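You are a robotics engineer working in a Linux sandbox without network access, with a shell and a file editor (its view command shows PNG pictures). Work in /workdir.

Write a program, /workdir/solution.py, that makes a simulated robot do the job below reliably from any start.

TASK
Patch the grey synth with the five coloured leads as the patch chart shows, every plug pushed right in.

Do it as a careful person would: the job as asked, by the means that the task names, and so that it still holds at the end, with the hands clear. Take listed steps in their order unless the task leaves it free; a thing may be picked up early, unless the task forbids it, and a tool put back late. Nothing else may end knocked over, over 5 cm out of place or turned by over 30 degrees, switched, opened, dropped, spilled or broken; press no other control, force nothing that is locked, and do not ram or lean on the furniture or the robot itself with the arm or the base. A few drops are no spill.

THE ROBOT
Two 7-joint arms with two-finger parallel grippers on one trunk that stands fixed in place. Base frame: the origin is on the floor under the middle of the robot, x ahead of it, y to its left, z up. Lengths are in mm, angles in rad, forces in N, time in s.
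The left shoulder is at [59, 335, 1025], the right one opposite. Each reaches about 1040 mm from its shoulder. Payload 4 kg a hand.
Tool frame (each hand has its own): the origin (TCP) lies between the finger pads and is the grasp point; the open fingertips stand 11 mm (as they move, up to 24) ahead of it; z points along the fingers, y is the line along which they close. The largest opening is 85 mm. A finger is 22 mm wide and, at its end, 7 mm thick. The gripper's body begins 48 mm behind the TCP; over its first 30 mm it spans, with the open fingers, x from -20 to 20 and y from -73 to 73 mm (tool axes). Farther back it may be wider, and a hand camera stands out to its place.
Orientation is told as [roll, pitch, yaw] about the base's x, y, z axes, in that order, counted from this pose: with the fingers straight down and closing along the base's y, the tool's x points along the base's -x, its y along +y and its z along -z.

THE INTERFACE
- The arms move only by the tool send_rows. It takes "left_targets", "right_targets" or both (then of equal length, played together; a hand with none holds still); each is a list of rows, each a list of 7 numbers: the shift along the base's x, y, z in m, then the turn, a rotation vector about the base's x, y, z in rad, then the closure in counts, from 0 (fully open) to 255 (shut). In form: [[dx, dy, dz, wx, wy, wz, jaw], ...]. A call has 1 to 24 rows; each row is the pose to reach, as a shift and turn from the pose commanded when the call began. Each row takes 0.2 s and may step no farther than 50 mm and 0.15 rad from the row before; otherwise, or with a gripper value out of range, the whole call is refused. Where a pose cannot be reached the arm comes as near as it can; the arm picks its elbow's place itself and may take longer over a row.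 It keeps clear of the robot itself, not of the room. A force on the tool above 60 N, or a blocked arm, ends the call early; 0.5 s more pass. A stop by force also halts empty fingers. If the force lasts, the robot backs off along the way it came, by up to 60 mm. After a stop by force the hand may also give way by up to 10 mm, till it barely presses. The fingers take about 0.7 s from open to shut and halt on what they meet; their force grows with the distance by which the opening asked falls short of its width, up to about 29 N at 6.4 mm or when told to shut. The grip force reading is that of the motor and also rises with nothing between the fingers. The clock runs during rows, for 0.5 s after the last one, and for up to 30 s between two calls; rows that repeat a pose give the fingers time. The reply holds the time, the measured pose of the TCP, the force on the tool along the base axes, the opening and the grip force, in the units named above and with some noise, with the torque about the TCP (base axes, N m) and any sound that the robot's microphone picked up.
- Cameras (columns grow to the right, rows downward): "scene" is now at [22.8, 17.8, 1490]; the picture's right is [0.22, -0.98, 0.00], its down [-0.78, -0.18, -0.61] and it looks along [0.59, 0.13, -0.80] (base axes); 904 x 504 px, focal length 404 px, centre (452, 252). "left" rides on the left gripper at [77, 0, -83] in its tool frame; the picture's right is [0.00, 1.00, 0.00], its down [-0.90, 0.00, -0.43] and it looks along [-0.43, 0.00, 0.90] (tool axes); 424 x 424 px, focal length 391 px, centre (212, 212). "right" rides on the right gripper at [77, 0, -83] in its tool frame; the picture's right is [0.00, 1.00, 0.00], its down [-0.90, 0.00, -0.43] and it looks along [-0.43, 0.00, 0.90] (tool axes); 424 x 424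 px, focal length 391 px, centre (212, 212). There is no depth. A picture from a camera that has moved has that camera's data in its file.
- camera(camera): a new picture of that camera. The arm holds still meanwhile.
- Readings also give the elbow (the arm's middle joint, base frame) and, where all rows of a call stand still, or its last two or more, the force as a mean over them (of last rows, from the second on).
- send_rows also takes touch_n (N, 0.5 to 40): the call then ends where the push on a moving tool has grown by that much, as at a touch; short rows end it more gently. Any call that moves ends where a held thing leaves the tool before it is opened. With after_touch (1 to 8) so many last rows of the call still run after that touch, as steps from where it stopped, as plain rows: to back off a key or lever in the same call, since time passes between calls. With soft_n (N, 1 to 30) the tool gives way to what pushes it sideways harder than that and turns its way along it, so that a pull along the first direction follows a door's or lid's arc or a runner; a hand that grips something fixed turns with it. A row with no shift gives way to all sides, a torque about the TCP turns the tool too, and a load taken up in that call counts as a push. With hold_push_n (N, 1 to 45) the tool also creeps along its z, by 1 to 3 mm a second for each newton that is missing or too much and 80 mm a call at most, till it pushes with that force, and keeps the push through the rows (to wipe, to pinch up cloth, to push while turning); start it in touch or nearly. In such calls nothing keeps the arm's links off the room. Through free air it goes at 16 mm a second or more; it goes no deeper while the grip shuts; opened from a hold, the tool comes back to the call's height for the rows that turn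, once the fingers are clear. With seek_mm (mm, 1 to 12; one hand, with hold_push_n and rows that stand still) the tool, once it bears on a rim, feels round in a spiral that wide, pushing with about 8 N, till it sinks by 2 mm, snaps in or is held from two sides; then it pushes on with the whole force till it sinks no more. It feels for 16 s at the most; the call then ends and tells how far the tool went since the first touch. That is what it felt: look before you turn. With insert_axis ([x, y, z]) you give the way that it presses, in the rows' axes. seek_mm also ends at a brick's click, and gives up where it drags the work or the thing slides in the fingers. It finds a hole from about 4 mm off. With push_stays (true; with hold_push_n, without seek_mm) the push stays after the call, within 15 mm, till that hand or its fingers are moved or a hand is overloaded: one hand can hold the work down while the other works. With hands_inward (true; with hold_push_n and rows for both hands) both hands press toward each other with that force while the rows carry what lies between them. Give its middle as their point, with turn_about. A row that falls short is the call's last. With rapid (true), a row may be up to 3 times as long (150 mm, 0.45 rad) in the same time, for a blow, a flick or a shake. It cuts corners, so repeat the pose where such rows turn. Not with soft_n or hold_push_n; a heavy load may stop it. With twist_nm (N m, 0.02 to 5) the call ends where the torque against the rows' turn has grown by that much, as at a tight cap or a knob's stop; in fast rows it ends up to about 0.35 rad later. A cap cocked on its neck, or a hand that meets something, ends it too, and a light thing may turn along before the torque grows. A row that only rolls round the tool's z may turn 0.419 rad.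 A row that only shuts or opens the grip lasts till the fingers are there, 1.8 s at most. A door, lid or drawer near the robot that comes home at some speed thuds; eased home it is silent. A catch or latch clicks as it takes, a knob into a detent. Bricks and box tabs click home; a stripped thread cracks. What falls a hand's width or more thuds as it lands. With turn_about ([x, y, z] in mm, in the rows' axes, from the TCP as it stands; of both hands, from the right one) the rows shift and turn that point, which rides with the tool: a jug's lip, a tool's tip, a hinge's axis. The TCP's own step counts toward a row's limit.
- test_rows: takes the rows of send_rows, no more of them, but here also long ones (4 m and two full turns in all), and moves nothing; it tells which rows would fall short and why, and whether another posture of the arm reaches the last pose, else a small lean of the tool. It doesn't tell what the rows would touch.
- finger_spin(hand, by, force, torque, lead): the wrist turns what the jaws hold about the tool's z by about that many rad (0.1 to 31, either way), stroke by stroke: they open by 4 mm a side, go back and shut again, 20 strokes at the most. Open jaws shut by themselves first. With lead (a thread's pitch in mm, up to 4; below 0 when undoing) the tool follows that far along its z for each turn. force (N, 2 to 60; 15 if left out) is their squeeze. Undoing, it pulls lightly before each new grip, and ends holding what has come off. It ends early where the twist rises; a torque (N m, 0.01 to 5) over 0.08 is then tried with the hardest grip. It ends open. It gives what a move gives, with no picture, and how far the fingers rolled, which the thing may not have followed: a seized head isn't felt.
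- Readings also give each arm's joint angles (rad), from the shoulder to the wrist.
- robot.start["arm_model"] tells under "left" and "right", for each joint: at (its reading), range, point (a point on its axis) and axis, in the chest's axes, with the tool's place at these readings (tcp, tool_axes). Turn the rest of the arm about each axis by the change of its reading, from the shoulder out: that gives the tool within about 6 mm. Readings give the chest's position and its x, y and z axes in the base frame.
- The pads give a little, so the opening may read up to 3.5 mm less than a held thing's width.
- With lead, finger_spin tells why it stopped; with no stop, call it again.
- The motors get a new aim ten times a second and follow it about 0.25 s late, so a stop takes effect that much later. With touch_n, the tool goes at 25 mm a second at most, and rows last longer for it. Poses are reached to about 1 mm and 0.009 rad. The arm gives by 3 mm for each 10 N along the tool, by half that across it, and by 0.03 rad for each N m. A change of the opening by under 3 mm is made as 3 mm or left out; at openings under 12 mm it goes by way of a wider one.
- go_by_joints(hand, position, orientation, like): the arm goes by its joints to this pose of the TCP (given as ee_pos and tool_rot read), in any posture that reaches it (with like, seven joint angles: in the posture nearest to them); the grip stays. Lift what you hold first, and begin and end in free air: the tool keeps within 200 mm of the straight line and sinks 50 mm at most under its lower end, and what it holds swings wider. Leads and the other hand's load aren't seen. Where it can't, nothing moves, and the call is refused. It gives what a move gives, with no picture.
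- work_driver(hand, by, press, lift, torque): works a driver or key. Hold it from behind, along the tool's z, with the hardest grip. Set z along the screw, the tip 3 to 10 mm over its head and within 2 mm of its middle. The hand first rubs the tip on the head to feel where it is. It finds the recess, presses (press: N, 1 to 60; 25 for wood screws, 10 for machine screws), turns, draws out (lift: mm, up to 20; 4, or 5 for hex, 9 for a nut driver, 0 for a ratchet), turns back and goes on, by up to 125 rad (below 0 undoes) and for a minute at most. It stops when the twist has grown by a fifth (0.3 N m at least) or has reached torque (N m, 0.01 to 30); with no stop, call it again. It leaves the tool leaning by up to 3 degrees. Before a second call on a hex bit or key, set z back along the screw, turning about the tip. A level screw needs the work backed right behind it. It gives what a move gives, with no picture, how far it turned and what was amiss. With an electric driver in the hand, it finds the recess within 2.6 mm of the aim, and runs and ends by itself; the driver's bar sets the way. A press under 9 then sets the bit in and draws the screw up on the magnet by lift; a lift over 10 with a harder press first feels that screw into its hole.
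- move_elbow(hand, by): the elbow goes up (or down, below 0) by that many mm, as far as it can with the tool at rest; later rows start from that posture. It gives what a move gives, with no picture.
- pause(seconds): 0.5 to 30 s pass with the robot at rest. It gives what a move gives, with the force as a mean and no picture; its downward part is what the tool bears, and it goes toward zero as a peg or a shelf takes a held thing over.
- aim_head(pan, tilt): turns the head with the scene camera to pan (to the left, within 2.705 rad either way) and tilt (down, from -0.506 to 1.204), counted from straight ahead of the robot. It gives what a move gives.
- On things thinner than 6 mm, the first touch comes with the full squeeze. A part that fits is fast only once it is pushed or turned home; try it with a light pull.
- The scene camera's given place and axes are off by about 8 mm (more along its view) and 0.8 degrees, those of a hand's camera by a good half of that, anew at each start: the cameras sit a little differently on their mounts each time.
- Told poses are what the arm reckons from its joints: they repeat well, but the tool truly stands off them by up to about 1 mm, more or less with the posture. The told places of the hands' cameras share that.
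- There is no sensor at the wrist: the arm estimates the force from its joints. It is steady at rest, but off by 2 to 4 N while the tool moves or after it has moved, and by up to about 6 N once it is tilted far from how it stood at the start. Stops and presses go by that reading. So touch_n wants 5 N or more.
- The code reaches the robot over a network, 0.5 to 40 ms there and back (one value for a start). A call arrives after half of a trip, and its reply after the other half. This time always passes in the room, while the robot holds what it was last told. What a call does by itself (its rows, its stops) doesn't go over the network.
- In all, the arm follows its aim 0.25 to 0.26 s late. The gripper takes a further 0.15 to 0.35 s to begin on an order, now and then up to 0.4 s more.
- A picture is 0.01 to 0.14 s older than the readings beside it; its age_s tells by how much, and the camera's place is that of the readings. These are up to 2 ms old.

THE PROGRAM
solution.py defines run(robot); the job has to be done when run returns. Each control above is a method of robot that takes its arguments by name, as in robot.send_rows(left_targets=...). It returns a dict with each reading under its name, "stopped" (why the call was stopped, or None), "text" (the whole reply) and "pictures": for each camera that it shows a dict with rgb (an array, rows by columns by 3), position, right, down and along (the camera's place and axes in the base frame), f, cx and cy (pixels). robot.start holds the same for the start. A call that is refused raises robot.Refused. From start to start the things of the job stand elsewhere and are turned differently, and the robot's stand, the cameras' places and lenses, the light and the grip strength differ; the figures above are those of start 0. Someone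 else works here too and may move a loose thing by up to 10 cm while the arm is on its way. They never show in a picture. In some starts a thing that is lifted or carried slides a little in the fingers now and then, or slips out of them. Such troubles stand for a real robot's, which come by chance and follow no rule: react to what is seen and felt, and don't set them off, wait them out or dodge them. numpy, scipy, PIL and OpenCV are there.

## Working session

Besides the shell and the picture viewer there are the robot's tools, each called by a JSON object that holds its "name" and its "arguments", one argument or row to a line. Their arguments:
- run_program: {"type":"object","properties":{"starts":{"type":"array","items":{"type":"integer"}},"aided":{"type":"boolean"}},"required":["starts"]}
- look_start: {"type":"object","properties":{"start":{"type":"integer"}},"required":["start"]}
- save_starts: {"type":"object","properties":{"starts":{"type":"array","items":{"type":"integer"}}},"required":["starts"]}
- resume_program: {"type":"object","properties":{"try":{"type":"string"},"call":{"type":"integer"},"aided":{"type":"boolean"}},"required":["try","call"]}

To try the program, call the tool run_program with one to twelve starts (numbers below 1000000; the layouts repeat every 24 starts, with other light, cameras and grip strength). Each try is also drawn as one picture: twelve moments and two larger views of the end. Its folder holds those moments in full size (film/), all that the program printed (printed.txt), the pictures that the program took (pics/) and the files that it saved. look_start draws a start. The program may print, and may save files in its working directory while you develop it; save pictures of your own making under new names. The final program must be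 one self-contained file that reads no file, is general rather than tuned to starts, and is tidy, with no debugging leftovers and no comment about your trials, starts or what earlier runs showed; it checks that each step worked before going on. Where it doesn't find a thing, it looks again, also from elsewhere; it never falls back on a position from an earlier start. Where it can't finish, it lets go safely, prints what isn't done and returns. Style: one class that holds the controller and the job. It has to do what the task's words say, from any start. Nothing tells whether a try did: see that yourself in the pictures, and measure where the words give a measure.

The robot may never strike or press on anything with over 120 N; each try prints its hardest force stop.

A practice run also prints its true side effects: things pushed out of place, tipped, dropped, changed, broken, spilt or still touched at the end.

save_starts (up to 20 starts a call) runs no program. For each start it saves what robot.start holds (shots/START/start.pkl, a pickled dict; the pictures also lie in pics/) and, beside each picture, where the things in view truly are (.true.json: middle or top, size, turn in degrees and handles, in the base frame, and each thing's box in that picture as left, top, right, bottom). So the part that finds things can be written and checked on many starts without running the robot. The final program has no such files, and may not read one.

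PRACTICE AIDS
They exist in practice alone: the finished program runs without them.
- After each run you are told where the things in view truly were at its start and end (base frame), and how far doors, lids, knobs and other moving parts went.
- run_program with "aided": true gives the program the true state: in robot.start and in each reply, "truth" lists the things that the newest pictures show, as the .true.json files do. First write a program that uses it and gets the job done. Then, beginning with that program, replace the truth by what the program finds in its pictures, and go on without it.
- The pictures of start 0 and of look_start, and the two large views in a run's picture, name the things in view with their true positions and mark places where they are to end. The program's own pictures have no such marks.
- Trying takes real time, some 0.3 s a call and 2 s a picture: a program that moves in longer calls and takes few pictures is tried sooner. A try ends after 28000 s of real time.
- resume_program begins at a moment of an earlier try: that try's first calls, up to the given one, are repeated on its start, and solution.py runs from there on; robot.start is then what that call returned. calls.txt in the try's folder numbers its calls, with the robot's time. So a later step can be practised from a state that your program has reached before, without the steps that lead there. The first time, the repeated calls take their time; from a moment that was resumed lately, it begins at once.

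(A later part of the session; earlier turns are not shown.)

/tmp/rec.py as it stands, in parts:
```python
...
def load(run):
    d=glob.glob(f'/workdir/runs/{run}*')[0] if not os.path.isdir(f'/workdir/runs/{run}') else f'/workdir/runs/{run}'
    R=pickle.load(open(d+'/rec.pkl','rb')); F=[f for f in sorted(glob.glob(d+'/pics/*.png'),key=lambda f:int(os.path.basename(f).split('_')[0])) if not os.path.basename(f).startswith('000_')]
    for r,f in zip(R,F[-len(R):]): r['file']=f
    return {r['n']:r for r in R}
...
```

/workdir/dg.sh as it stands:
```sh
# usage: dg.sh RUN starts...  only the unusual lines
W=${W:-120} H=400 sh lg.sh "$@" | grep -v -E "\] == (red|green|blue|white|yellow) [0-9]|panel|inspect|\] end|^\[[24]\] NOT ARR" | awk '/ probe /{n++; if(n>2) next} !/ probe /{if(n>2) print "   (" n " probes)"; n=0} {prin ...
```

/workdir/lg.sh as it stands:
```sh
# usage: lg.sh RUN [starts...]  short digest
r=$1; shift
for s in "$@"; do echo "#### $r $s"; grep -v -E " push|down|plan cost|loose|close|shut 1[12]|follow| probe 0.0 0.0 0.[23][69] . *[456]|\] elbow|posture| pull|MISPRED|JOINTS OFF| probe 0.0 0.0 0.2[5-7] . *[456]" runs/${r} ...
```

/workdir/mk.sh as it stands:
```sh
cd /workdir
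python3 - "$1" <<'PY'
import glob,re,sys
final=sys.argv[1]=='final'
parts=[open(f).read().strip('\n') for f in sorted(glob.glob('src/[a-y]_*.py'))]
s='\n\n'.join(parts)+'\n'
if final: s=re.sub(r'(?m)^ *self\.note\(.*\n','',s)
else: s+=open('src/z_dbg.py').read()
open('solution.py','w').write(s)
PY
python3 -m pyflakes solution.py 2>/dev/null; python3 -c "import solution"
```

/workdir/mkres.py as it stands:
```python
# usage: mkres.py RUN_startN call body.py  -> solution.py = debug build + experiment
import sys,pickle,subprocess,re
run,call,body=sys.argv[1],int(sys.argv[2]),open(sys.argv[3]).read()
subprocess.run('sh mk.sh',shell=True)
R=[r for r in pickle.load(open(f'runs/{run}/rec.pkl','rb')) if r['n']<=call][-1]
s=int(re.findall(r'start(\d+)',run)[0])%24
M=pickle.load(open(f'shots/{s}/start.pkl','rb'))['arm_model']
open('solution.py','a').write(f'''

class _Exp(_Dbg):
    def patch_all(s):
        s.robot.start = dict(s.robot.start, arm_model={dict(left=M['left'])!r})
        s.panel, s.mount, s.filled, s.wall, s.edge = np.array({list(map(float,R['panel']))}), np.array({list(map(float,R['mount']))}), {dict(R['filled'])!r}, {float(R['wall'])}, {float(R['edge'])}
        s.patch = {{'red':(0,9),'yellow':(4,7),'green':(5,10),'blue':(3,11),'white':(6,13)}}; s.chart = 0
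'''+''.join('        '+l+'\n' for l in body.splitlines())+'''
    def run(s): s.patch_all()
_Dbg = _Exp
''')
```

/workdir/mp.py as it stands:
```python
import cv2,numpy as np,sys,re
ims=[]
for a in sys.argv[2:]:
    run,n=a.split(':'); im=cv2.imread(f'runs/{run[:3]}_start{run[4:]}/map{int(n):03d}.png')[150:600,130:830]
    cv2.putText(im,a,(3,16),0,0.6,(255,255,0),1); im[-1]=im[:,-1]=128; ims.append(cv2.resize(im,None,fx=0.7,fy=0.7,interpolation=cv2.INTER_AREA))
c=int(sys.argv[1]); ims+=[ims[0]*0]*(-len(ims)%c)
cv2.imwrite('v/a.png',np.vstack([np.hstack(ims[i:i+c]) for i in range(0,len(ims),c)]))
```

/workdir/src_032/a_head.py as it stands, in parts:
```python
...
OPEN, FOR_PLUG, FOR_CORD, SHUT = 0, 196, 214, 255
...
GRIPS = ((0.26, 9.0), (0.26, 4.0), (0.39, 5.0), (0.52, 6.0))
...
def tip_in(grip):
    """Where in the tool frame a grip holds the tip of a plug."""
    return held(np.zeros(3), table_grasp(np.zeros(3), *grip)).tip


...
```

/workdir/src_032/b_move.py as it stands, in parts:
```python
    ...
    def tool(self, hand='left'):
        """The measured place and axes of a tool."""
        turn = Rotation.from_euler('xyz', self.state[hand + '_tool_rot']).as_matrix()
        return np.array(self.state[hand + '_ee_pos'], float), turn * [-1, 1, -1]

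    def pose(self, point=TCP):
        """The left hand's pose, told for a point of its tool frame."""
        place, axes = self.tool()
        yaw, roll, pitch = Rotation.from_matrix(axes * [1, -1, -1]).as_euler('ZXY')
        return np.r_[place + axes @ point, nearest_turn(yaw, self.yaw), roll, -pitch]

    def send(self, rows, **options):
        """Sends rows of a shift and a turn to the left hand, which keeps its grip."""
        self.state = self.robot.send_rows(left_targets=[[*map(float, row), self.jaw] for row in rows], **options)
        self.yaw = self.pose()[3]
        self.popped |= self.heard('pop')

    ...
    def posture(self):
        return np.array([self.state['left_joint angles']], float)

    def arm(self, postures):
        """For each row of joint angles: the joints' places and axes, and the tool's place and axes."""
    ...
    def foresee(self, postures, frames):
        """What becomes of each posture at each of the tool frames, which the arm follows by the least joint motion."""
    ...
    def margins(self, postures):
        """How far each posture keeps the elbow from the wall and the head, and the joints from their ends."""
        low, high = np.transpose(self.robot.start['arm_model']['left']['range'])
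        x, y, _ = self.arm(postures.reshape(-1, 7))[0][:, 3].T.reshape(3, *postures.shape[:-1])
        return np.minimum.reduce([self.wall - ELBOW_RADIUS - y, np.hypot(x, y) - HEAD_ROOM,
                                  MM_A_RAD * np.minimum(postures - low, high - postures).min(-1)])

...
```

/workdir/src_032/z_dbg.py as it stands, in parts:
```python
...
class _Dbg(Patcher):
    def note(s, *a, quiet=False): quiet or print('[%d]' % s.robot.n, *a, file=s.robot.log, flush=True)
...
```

```bash
cd /workdir && W=130 sh dg.sh 033 150251 150276 150301 150326 150351 150376 150401 150426 150451 150476 150501 150526 | grep -v -E "\] (far|near|head|pinch|tow) |lay$|probe 0.0 0.0 0.[25][26] . *[345]" | head -70; grep -h inspect runs/033_start*/log.txt | cut -c1-130; python3 - <<'EOF'
import rec,cv2,numpy as np
rows=[]
for run in ('033_start150501','033_start150476'):
    R=rec.load(run); rows.append(np.hstack([cv2.imread(R[n]['file']) for n in list(R)[-3:]]))
cv2.imwrite('v/a.png',np.vstack(rows))
EOF
```

```text
#### 033 150251
#### 033 150276
#### 033 150301
#### 033 150326
#### 033 150351
#### 033 150376
 [342] stopped in row 6 (left hand): TOUCH
[342] NOT ARRIVED [ 509.13 194.15 1090. 0. 0. 0.5 ] [545.23 195.35 887.36 -0.38 -0. 0.32] [ 0.52 0.36 0.37 2. -0.39 0.52 0.5 ] [19
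[342] stalled [ 0. 0.7 -1.2] 12.1
 [366] stopped in row 6 (left hand): TOUCH
[366] NOT ARRIVED [ 509.2 191.5 1090. 0. 0. 0.5] [549.29 193.5 882.85 -0.38 -0. 0.32] [ 0.66 0.41 0.57 1.99 -0.57 0.56 0.67] [198.
[366] stalled [ 3.4 -0.3 -3.4] 11.5
 [430] stopped in row 3 (left hand): the arm was blocked (upper arm on something outside); the commanded pose is now ['the left up
 [432] stopped in row 2 (left hand): the arm was blocked (upper arm on something outside); the commanded pose is now ['the left up
 [433] ['the left upper arm leant on something, up to 10 N']
 [434] stopped in row 2 (left hand): the arm was blocked (upper arm on something outside); the commanded pose is now ['the left up
 [436] stopped in row 4 (left hand): the arm was blocked (upper arm on something outside); the commanded pose is now ['the left up
 [437] stopped in row 4 (left hand): the arm was blocked (upper arm on something outside); the commanded pose is now ['the left up
 [438] ['the left upper arm leant on something, up to 6 N']
[444] stalled [ 0.1 0.5 -1.8] 12.1
#### 033 150401
[245] probe 0.0 0.0 0.16 [ 4.79 -0.27 0.3 ] [-4.2 0.2 2.6] roll 0.0
[258] NOT ARRIVED [698.52 312.83 920. -0.13 0. 0.14] [699.5 312.4 925.5 -0.13 0. 0.16] [ 0.03 0.77 0.03 1.11 -0.04 1.1 0.14] [352.
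#### 033 150426
#### 033 150451
#### 033 150476
 [349] stopped in row 20 (left hand): TOUCH
[349] NOT ARRIVED [ 599.32 375.76 1090. 0.03 0. 0.5 ] [ 595.43 191.31 1089.71 0.02 -0. 0.5 ] [ 0.76 0.17 0.46 1.63 0.11 0.9 -0.4 ]
[349] stalled [ 1.4 0.9 -6.8] 12.6
[353] NOT ARRIVED [ 491.09 -92.63 1089.71 -2.44 0. 0.27] [ 497.71 -78.96 1085.88 -2.35 0. 0.27] [ 0.55 0.85 -0.01 0.4 -0.28 1.94 1
[355] NOT ARRIVED [491.09 -92.63 756. -2.44 0. 0.27] [488.07 -95.68 762.22 -2.44 0.01 0.28] [ 0.57 1.01 -0.03 1.12 -0.27 1.09 1.99
 [356] stopped in row 2 (left hand): TOUCH
[356] NOT ARRIVED [491.09 -92.63 740. -2.44 0. 0.27] [487.95 -95.63 757.68 -2.44 0.01 0.27] [ 0.57 1.02 -0.03 1.12 -0.27 1.09 1.99
[356] stalled [ 0.6 1.8 -0.8] 11.5
#### 033 150501
#### 033 150526
[421] inspect w13:0.2 w6:0.0 g5:-0.5 g10:0.0 b11:-0.2 b3:-0.5 y4:-0.5 y7:-0.2 r9:-0.2 r0:-0.5
[424] inspect b3:-0.5 b11:-0.2 g10:-0.2 g5:-0.2 w13:0.0 w6:-0.2 y7:-0.5 y4:-0.5 r9:-0.2 r0:-0.5
[451] inspect g10:0.0 g5:-0.5 b11:0.0 b3:-0.5 y4:-0.5 y7:-0.5 r9:-0.2 r0:-0.5 w13:0.2 w6:-0.2
[411] inspect b3:-0.2 b11:0.2 g10:0.2 g5:-0.5 y7:-0.2 y4:0.0 r9:0.0 r0:-0.2 w13:0.0 w6:-0.5
[434] inspect b3:-0.8 b11:-0.2 g10:-0.2 g5:-0.5 y7:-0.2 y4:-0.5 w13:0.2 w6:-0.2 r9:-0.5 r0:-0.5
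[462] inspect w13:-0.2 w6:-0.5 g10:0.2 g5:-0.5 b11:0.0 b3:-0.5 y7:0.0 y4:-0.2
[548] inspect w13:-0.2 w6:-0.5 g10:0.0 g5:-0.5 b11:0.0 b3:-0.5 y7:0.0 y4:-0.5 r9:-0.2 r0:-0.2
[410] inspect b3:-0.8 b11:-0.2 g10:0.0 g5:-0.5 y4:-0.5 y7:-0.2 w13:0.2 w6:-0.5 r9:-0.2 r0:-0.2
[422] inspect b3:-0.5 b11:0.0 g10:0.0 g5:-0.2 w13:0.2 w6:-0.2 y7:0.0 y4:-0.5 r9:-0.2 r0:0.0
[421] inspect b3:-0.5 b11:0.2 g10:0.2 g5:-0.5 y4:-0.2 y7:0.0 r9:-0.2 r0:-0.5 w13:0.5 w6:-0.5
[439] inspect w13:0.5 w6:0.2 g5:-0.5 g10:0.0 b11:-0.2 b3:-0.2 y4:-0.5 y7:-0.2 r9:-0.2 r0:-0.2
[429] inspect g5:-0.5 g10:0.0 b11:0.0 b3:-0.2 y4:-0.5 y7:-0.2 w13:0.2 w6:-0.2 r9:-0.2 r0:-0.5
[404] inspect b3:-0.5 b11:0.2 g10:0.0 g5:-0.8 w13:0.0 w6:-0.5 y4:-0.2 y7:-0.5 r9:-0.2 r0:-0.5
```

View /workdir/v/a.png

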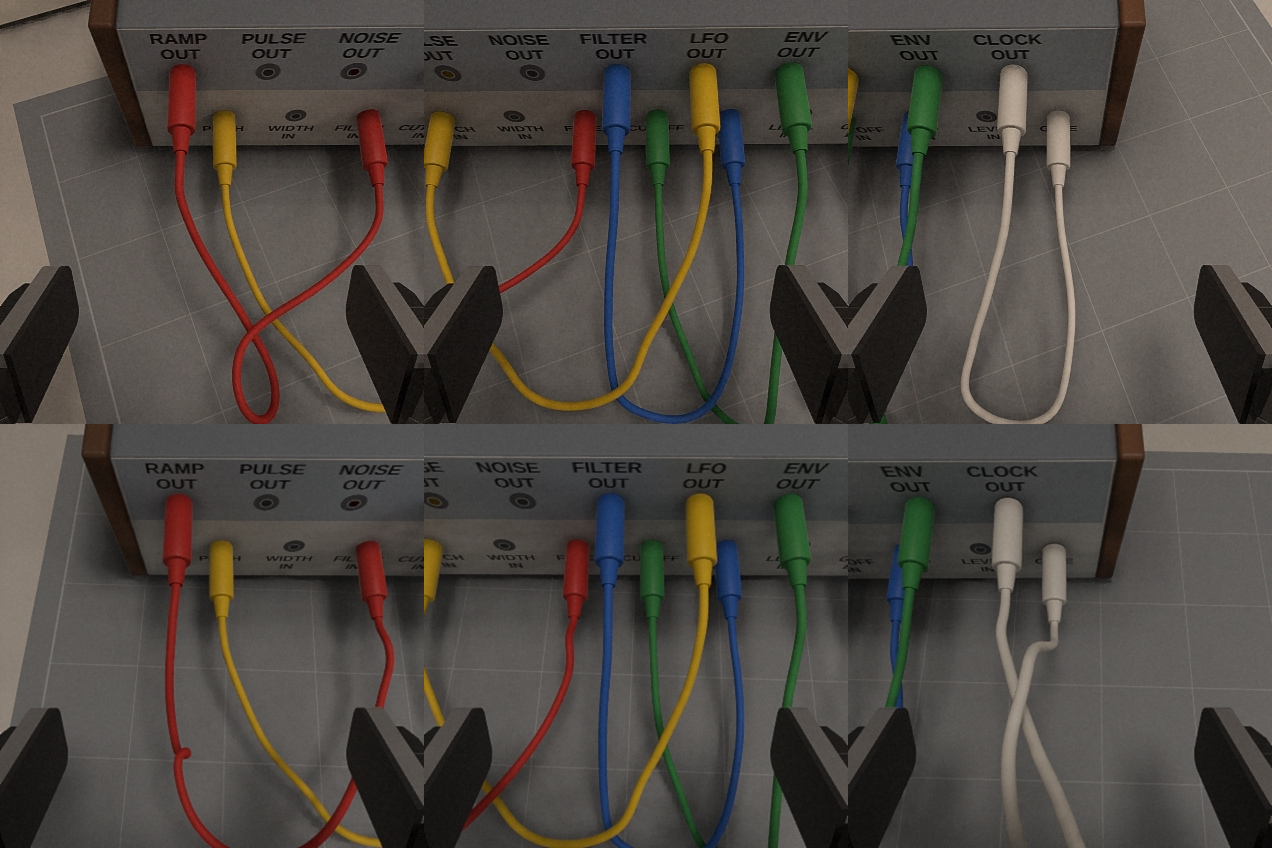

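```bash
cd /workdir && grep -E "panel" runs/033_start150376/log.txt | cut -c1-120; awk '{ if (match($0,/\[[0-9]+\]/)) n=substr($0,RSTART+1,RLENGTH-2)+0; if (n>=330 && n<=475) print }' runs/033_start150376/log.txt | grep -v -E "plan cost|push" | sed 's/  */ /g' | cut -c1-250; sed -n '420,446p' runs/033_start150376/calls.txt | tr '\n' ';'; python3 mp.py 4 033_start150376:332 033_start150376:360 033_start150376:385 033_start150376:425
```

```text
[21] panel [610.09 143.7    0.03] [ 3.77  1.33 -8.84 -0.   -0.01 -0.  ] wall 496 edge 347 {'red': (0, 9), 'yellow': (4, 
[331] MISPREDICTED [ 0.31 0.05 0.34 2.16 -0.07 0.42 0.07] [-0.06 0.06 -0.05 2.15 0.01 0.41 -0.01]
[332] loose R(-68, 77, -31) R(-105, 57, -31)
[332] == red 9 (-68, 77, -31) room 20 landing [-223. 105. 360.]
[332] posture -63 -> -10 [ 0.18 0.41 0.06 2.17 -0.57 0.29 0.92]
[335] close [((-67, 76, -30), 0.93, 19), ((-116, 72, -27), 0.57, 4)] 1
[338] down [ 0.24 -0.37 -0.14 0. -0. 0. ] [-1.3 1.3 -0.7]
[340] shut 12.1
 [342] stopped in row 6 (left hand): the force on the tool changed by as much as was asked; the commanded pose now li []
[342] NOT ARRIVED [ 509.13 194.15 1090. 0. 0. 0.5 ] [545.23 195.35 887.36 -0.38 -0. 0.32] [ 0.52 0.36 0.37 2. -0.39 0.52 0.5 ] [194.9, 260.0, 1417.0]
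[342] stalled [ 0. 0.7 -1.2] 12.1
[351] posture 21 -> 63 [ 0.99 0.48 0.1 1.56 0.49 0.84 -1.19]
[354] loose R(-64, 74, -30) R(-100, 55, -18)
[354] == red 9 (-64, 74, -30) room 27 landing [166. 105. 360.]
[354] posture -104 -> -28 [ 0.4 0.42 0.34 2.16 -0.84 0.36 1.15]
[357] close [((-64, 73, -30), 0.99, 28), ((-100, 54, -17), 0.8, 3)] 1
[362] down [ 0.49 0.33 -0.14 -0. -0. 0. ] [-1.8 -1.5 0.7]
[364] shut 12.1
 [366] stopped in row 6 (left hand): the force on the tool changed by as much as was asked; the commanded pose now li []
[366] NOT ARRIVED [ 509.2 191.5 1090. 0. 0. 0.5] [549.29 193.5 882.85 -0.38 -0. 0.32] [ 0.66 0.41 0.57 1.99 -0.57 0.56 0.67] [198.1, 232.1, 1410.0]
[366] stalled [ 3.4 -0.3 -3.4] 11.5
[374] MISPREDICTED [ 1.2 0.15 0.64 2.07 0.37 0.54 -0.87] [ 1.48 0.18 0.98 2.08 0.21 0.51 -0.7 ]
[375] posture -24 -> 63 [ 0.99 0.48 0.1 1.56 0.49 0.84 -1.19]
[378] loose R(-63, 72, -27) R(-100, 57, -18)
[378] == red lay
[378] posture 3 -> 39 [ 0.02 0.33 0.02 2.32 -0.72 0.23 1.1 ]
[381] pinch at (-127, 125, -26) (-119, 111, -26) 0.0
[384] down [ 0.1 0.1 0.1 -0. -0. -0. ] [ 0.5 -0.2 1. ]
[387] tow 2.8 [-119. 111.] [-119. 111.] [-122. 121.] [-240. 53.]
[396] MISPREDICTED [ 0.94 0.14 0.33 2.06 0.47 0.57 -0.97] [ 1.24 0.15 0.69 2.07 0.34 0.54 -0.84]
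[397] posture 10 -> 63 [ 0.99 0.48 0.1 1.56 0.49 0.84 -1.19]
[400] loose R(-92, 82, -73) R(-211, 0, -16)
[400] == red 9 (-211, 0, -16) room 100 landing [-222. 45. 360.]
[400] posture -97 -> 15 [ 0.17 0.53 0.47 1.98 -0.88 0.51 1.21]
[403] close [((-92, 82, -73), 0.94, 20), ((-211, 0, -17), 0.98, 100)] 1
[408] down [ 0.09 -0.19 -0.04 -0. -0. 0.01] [-0.3 -0.3 1.3]
[410] shut 12.1
[418] follow [ 0.11 -0.08 -0.09] [0.24 0.13 0.1 0.19]
 [419] elbow [206.9, 175.0, 1387.3] [216.9, 199.0, 1393.1] [-0.2 -0.2 -0.1] 
 [421] elbow [285.9, 383.0, 1375.9] [283.1, 357.1, 1380.9] [-0.4 -0.1 -0.1] 
 [423] elbow [293.8, 396.9, 1367.9] [292.9, 367.9, 1373.2] [-0.5 -0.1 -0.5] 
[428] probe 0.0 0.0 0.27 [ 4.64 -0.16 -0.28] [-3.8 0.6 -0.5] roll -0.52
 [430] stopped in row 3 (left hand): the arm was blocked (upper arm on something outside); the commanded pose is now ['the left upper arm leant on something, up to 33 N', 'stopped in row 3 (left hand): the arm was blocked (upper arm on something outs
 [432] stopped in row 2 (left hand): the arm was blocked (upper arm on something outside); the commanded pose is now ['the left upper arm leant on something, up to 26 N', 'stopped in row 2 (left hand): the arm was blocked (upper arm on something outs
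 [433] ['the left upper arm leant on something, up to 10 N']
 [434] stopped in row 2 (left hand): the arm was blocked (upper arm on something outside); the commanded pose is now ['the left upper arm leant on something, up to 29 N', 'stopped in row 2 (left hand): the arm was blocked (upper arm on something outs
 [436] stopped in row 4 (left hand): the arm was blocked (upper arm on something outside); the commanded pose is now ['the left upper arm leant on something, up to 63 N', 'stopped in row 4 (left hand): the arm was blocked (upper arm on something outs
 [437] stopped in row 4 (left hand): the arm was blocked (upper arm on something outside); the commanded pose is now ['the left upper arm leant on something, up to 61 N', 'stopped in row 4 (left hand): the arm was blocked (upper arm on something outs
 [438] ['the left upper arm leant on something, up to 6 N']
[439] follow [ 0.13 -0.2 0.05] [0.26 0.14 0.08 0.12]
 [440] elbow [202.0, 163.2, 1384.0] [209.0, 181.1, 1389.0] [0.2 0. 0.2] 
 [442] elbow [281.0, 366.0, 1381.0] [274.9, 339.9, 1386.1] [-0.1 -0.1 0.7] 
 [444] elbow [291.2, 406.8, 1368.0] [290.1, 387.8, 1373.0] [0. 0.3 0. ] 
[444] stalled [ 0.1 0.5 -1.8] 12.1
 [446] elbow [289.0, 388.1, 1373.1] [287.2, 356.1, 1377.9] [-0.1 -0.4 0.1] 
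[453] posture -14 -> 19 [ 0.07 0.58 -0.33 2.42 -0.68 -0.61 0.4 ]
[456] posture 21 -> 34 [ 0.56 0.66 -0.2 2.34 -0.94 -0.77 0.28]
[459] posture 38 -> 59 [ 0.8 0.73 -0.21 2.03 -1.39 -0.76 0.6 ]
[462] follow [-0.13 0.34 0.02] [0.16 0.15 0.21 0.12 0.12 0.51 0.47 0.54 1.11]
[462] inspect w13:-0.2 w6:-0.5 g10:0.2 g5:-0.5 b11:0.0 b3:-0.5 y7:0.0 y4:-0.2
[463] MISPREDICTED [ 0.64 0.52 -0.43 1.55 -2.33 -0.97 1.72] [ 0.45 0.6 -0.78 1.54 -2.13 -1.11 1.6 ]
[466] posture 40 -> 65 [-0.05 0.06 -0.05 2.15 -0. 0.41 0.01]
[469] loose R(-224, 1, 48) R(-268, 211, 131)
[469] == red 9 (-268, 211, 131) room 100 landing [-163. 105. 360.]
[469] posture -74 -> 19 [ 0.86 1.02 1.4 1.85 -0.7 1.26 -1.55]
[472] close [((-268, 209, 131), 0.97, 21), ((-224, 1, 48), 0.96, 100)] 1
420 895.5 s send_rows;421 897.1 s move_elbow;422 898.0 s send_rows;423 899.3 s move_elbow;424 900.2 s send_rows;425 903.6 s send_rows;426 905.2 s send_rows;427 906.1 s send_rows;428 908.0 s send_rows;429 909.5 s send_rows;430 911.1 s send_rows;431 912.4 s send_rows;432 913.2 s send_rows;433 914.5 s send_rows;434 915.4 s send_rows;435 916.7 s send_rows;436 917.9 s send_rows;437 919.0 s send_rows;438 922.7 s send_rows;439 922.8 s camera;440 924.3 s move_elbow;441 926.2 s send_rows;442 928.9 s move_elbow;443 929.9 s send_rows;444 931.0 s move_elbow;445 932.1 s send_rows;446 933.3 s move_elbow;[ WARN:0@0.012] global loadsave.cpp:275 findDecoder imread_('runs/033_startstart150376/map332.png'): can't open/read file: check file path/integrity
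Traceback (most recent call last):
  File "/workdir/mp.py", line 4, in <module>
    run,n=a.split(':'); im=cv2.imread(f'runs/{run[:3]}_start{run[4:]}/map{int(n):03d}.png')[150:600,130:830]
                           ~~~~~~~~~~~~~~~~~~~~~~~~~~~~~~~~~~~~~~~~~~~~~~~~~~~~~~~~~~~~~~~~^^^^^^^^^^^^^^^^^
TypeError: 'NoneType' object is not subscriptable
```

View /workdir/v/a.png

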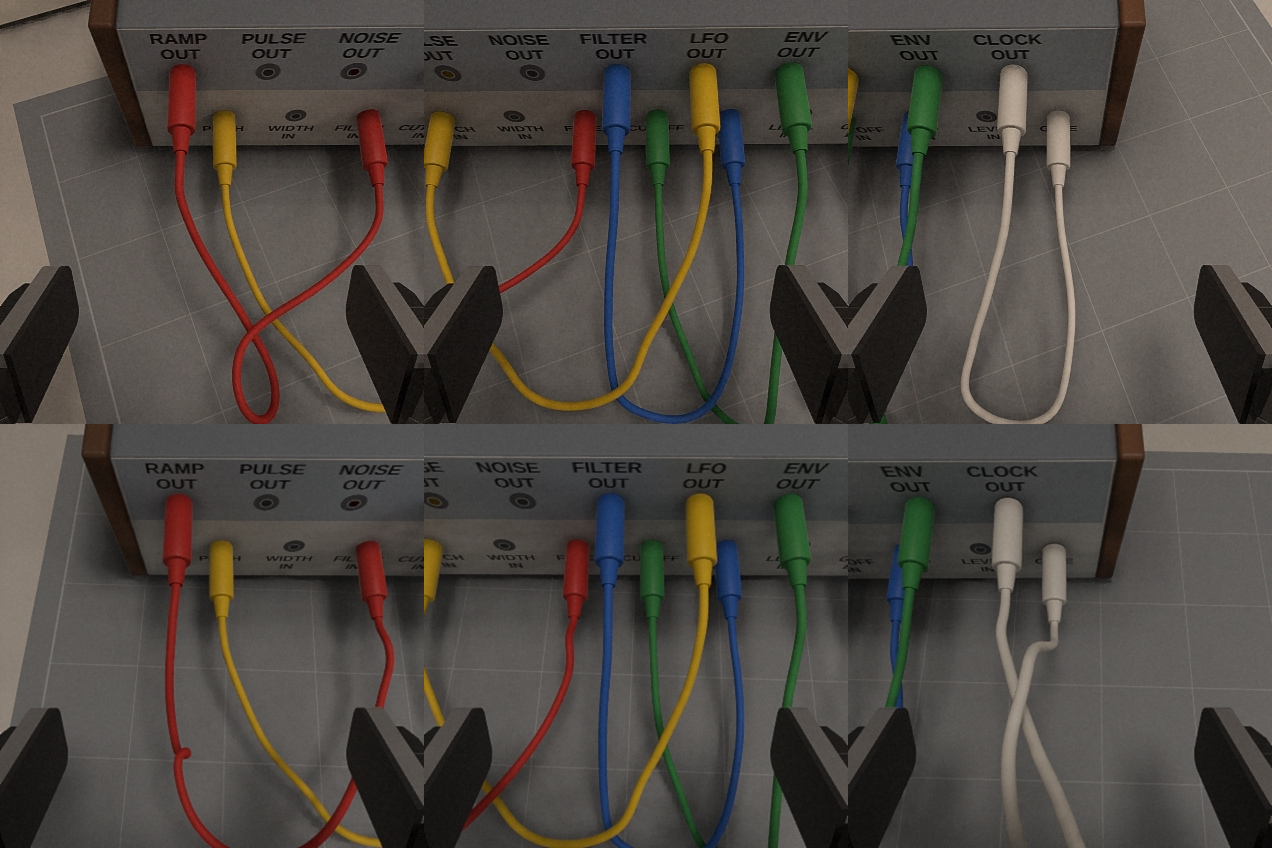

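```bash
cd /workdir && cat > body.py <<'EOF'
s.yaw = s.pose()[3]; s.jaw = SHUT
def show(tag): s.note(tag, s.posture()[0], s.state['left_elbow'], 'model', s.arm(s.posture())[0][0, 3], 'margin', s.margins(s.posture()), s.pose())
show('start')
tip = tip_in(GRIPS[0]); _, axes = s.tool(); place = s.pose(tip)[:3]
for turn in (0.035 * axes[:, 1], 0.035 * axes[:, 1], -0.035 * axes[:, 1], -0.035 * axes[:, 1], -0.035 * axes[:, 1], -0.035 * axes[:, 1], 0.07 * axes[:, 1], 0.04 * axes[:, 2], -0.08 * axes[:, 2], 0.04 * axes[:, 2]):
    R = Rotation.from_rotvec(turn).as_matrix(); a = R @ s.tool()[1]
    want = s.foresee(s.posture(), [(place - a @ tip, a)])[0]
    s.note('   want', want[0], s.arm(want)[0][0, 3])
    s.send([np.r_[0, 0, 0, turn]] * 2, turn_about=(s.tool()[1] @ tip).tolist()); show('turn')
print(s.robot.start['arm_model']['left'])
EOF
python3 mkres.py 033_start150376 429 body.py
```

```text
(no output)
```

{"name": "resume_program", "arguments": {
  "try": "033_start150376",
  "call": 429
}}

```text
start 150376: the program ran to its end; ended at 920 s after 10 calls; force stops 0; side effects: patch red lead a is still touched; picture: runs/034_start150376/film.png
truly, at the start (base frame, mm): green patch lead middle [573.0, 386.0, 733.0]; green plug middle [666.0, 375.0, 736.0], turned -109.0 degrees; green plug middle [652.0, 335.0, 736.0], turned -109.0 degrees; red patch lead middle [462.0, 271.0, 733.0]; red plug middle [553.0, 245.0, 736.0], turned -119.0 degrees; red plug middle [532.0, 209.0, 736.0], turned -119.0 degrees; white patch lead middle [438.0, 120.0, 733.0]; white plug middle [530.0, 136.0, 736.0], turned -93.0 degrees; white plug middle [529.0, 94.0, 736.0], turned -93.0 degrees; yellow patch lead middle [561.0, -124.0, 733.0]; yellow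 plug middle [627.0, -57.0, 736.0], turned -58.0 degrees; yellow plug middle [650.0, -93.0, 736.0], turned -58.0 degrees; blue patch lead middle [467.0, -146.0, 733.0]; blue plug middle [531.0, -78.0, 736.0], turned -56.0 degrees; blue plug middle [554.0, -113.0, 736.0], turned -57.0 degrees; patch synth middle [659.0, 145.0, 780.0], turned -89.0 degrees
truly, at the end (base frame, mm): green patch lead middle [513.0, 98.0, 762.0]; green plug middle [598.0, 134.0, 767.0], turned -89.0 degrees; green plug middle [600.0, 77.0, 802.0], turned -88.0 degrees; red patch lead middle [474.0, 208.0, 754.0]; red plug middle [591.0, 172.0, 767.0], turned -89.0 degrees; red plug middle [462.0, 322.0, 736.0], turned 177.0 degrees; white patch lead middle [514.0, 32.0, 764.0]; white plug middle [601.0, 39.0, 802.0], turned -89.0 degrees; white plug middle [601.0, 20.0, 767.0], turned -88.0 degrees; yellow patch lead middle [511.0, 182.0, 783.0]; yellow plug middle [598.0, 115.0, 802.0], turned -89.0 degrees; blue patch lead middle [513.0, 121.0, 771.0]; blue plug middle [599.0, 96.0, 767.0], turned -89.0 degrees; blue plug middle [598.0, 152.0, 802.0], turned -88.0 degrees; patch synth middle [659.0, 145.0, 780.0], turned -89.0 degrees; patch chart middle [903.0, 72.0, 863.0], turned -93.0 degrees
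{'at': [0.36565, 0.30683, 0.58085, 1.5029, -0.16895, 1.38056, -2.91767], 'range': [[-3.05433, 3.05433], [-2.19911, 2.19911], [-3.05433, 3.05433], [0.03491, 2.53073], [-3.05433, 3.05433], [-2.04204, 2.04204], [-3.05433, 3.05433]], 'point': [[60.0, 330.0, -128.4], [61.9, 335.0, 0.0], [123.6, 318.2, 200.5], [184.1, 289.3, 400.0], [384.9, 328.9, 359.9], [486.4, 352.0, 340.1], [486.7, 352.0, 172.6]], 'axis': [[0.0, 0.0, -1.0], [0.3576, 0.9339, 0.0], [0.2821, -0.108, 0.9533], [-0.1895, 0.9678, 0.1658], [0.9574, 0.2196, -0.1873], [-0.2234, 0.9747, 0.0005], [0.0017, 0.0009, -1.0]], 'slides': [False, False, False, False, False, False, False], 'tcp': [486.9, 352.2, 30.6], 'tool_axes': [[-1.0, -0.0014, -0.0017], [-0.0014, 1.0, 0.0009], [0.0017, 0.0009, -1.0]]}
filled 8 time 919.7 attempts 0
```

```bash
cd /workdir && d=$(ls -d runs/*_start150376 | tail -1); sed 's/  */ /g' $d/log.txt | cut -c1-220; cat t_wall.py | head -30
```

```text
[0] start [-0.19 0.81 -0.28 1.88 -1.04 0.35 0.89] [357.0, 393.0, 1317.0] model [ 356.2 392.62 1316.78] margin [28.08] [583.8 181.9 785.2 0.03 -0.52 0.26]
[0] want [-0.25 0.82 -0.38 1.92 -1.11 0.25 0.99] [ 355.68 411.5 1312.62]
[1] turn [-0.26 0.83 -0.4 1.92 -1.12 0.24 1. ] [355.9, 416.0, 1311.0] model [ 356.1 416.2 1310.81] margin [4.51] [583.8 181.2 784.1 0.03 -0.53 0.3 ]
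[1] want [-0.36 0.87 -0.55 1.95 -1.2 0.11 1.12] [ 356.37 447.38 1299.21]
 [2] stopped in row 2 (left hand): the arm was blocked (upper arm on something outside); the commanded pose is now ['the left upper arm leant on something, up to 67 N', 'stopped in row 2 (left hand): the arm was blocked 
[2] turn [-0.31 0.84 -0.5 1.96 -1.27 0.11 1.17] [355.2, 430.9, 1306.8] model [ 354.84 430.5 1307.53] margin [-9.8] [582.6 180.4 784.1 0.03 -0.5 0.34]
[2] want [-0.19 0.8 -0.31 1.93 -1.21 0.27 1.06] [ 353.85 391.16 1319.55]
[3] turn [-0.17 0.79 -0.29 1.93 -1.22 0.28 1.06] [352.9, 387.0, 1321.0] model [ 353.15 387.46 1320.99] margin [33.24] [582.6 180.8 784.9 0.03 -0.5 0.3 ]
[3] want [-0.11 0.78 -0.19 1.89 -1.12 0.37 0.95] [ 353.89 368.71 1323.29]
[4] turn [-0.11 0.78 -0.2 1.89 -1.12 0.37 0.95] [353.1, 369.0, 1323.9] model [ 353.59 368.74 1323.58] margin [51.96] [582.9 181.4 785.8 0.03 -0.5 0.27]
[4] want [-0.07 0.78 -0.12 1.85 -1.05 0.45 0.86] [ 355. 356.3 1323.55]
[5] turn [-0.08 0.78 -0.14 1.86 -1.06 0.44 0.87] [355.0, 359.9, 1323.0] model [ 354.88 360.17 1323.29] margin [60.54] [583.3 182.1 786.4 0.03 -0.5 0.24]
[5] want [-0.05 0.79 -0.08 1.82 -1. 0.51 0.8 ] [ 357.22 350.28 1321.81]
[6] turn [-0.05 0.79 -0.08 1.82 -0.99 0.51 0.8 ] [356.9, 350.0, 1323.0] model [ 356.3 349.81 1322.76] margin [70.89] [583.9 182.7 787.1 0.02 -0.5 0.21]
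[6] want [-0.12 0.79 -0.2 1.89 -1.13 0.36 0.96] [ 353.79 371.08 1323.07]
[7] turn [-0.11 0.79 -0.19 1.89 -1.12 0.37 0.94] [354.1, 369.2, 1322.9] model [ 353.93 368.77 1323.24] margin [51.93] [583.3 181.1 785.5 0.02 -0.5 0.27]
[7] want [-0.12 0.79 -0.2 1.89 -1.11 0.37 0.98] [ 354.29 371.73 1322.48]
[8] turn [-0.14 0.79 -0.22 1.9 -1.13 0.35 1. ] [354.0, 375.9, 1322.0] model [ 354.59 375.79 1321.58] margin [44.91] [583.3 182.1 784.9 -0.01 -0.49 0.29]
[8] want [-0.11 0.78 -0.19 1.89 -1.14 0.37 0.92] [ 353.73 368.54 1323.47]
[9] turn [-0.11 0.78 -0.18 1.89 -1.13 0.37 0.91] [352.8, 367.1, 1324.2] model [ 353.34 366.61 1324.09] margin [54.09] [583.5 180.4 786.1 0.07 -0.51 0.25]
[9] want [-0.12 0.79 -0.2 1.89 -1.12 0.37 0.95] [ 353.98 369.93 1323.04]
[10] turn [-0.12 0.79 -0.2 1.89 -1.12 0.37 0.95] [354.0, 372.2, 1323.0] model [ 354.03 372.09 1322.69] margin [48.62] [583.4 181.6 785.5 0.02 -0.5 0.27]
[10] end 919.7 real 15 elbow 0 8
import pickle,numpy as np,rec
from solution import *
tiles=[]
def test(tag,pic,st):
    p=Patcher(SimpleNamespace(start=st,camera=lambda camera:{'pictures':{camera:pic}})); v=p.look('scene')
    X,Y=np.meshgrid(np.arange(900,300,-3),np.arange(700,300,-2),indexing='ij')
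    im=cv2.remap(v.rgb,p.project(v,np.dstack([X,Y,X*0+TABLE])).astype(np.float32),None,1)
    im=np.clip(im*1.2,0,255).astype(np.uint8)[...,::-1].copy(); cv2.putText(im,tag,(2,12),0,.45,(0,255,255)); 
    for y in (400,500,600): im[-6:,(700-y)//2]=(0,0,255)
    tiles.append(im)
for s in (8,10,12,13,15,16,21,23):
    S=pickle.load(open(f'runs/007_start{s}/survey.pkl','rb')); test(f'S{s}',S['log'][0]['pic'],S['start'])
for s in (0,1,8,13):
    r=rec.load(f'010_start{s}')[6]; test(f'R{s}',dict(r['pic'],rgb=cv2.imread(r['file'])[...,::-1]),r['state'])
cv2.imwrite('v/a.png',np.vstack([np.hstack(tiles[:6]),np.hstack(tiles[6:])]))
```

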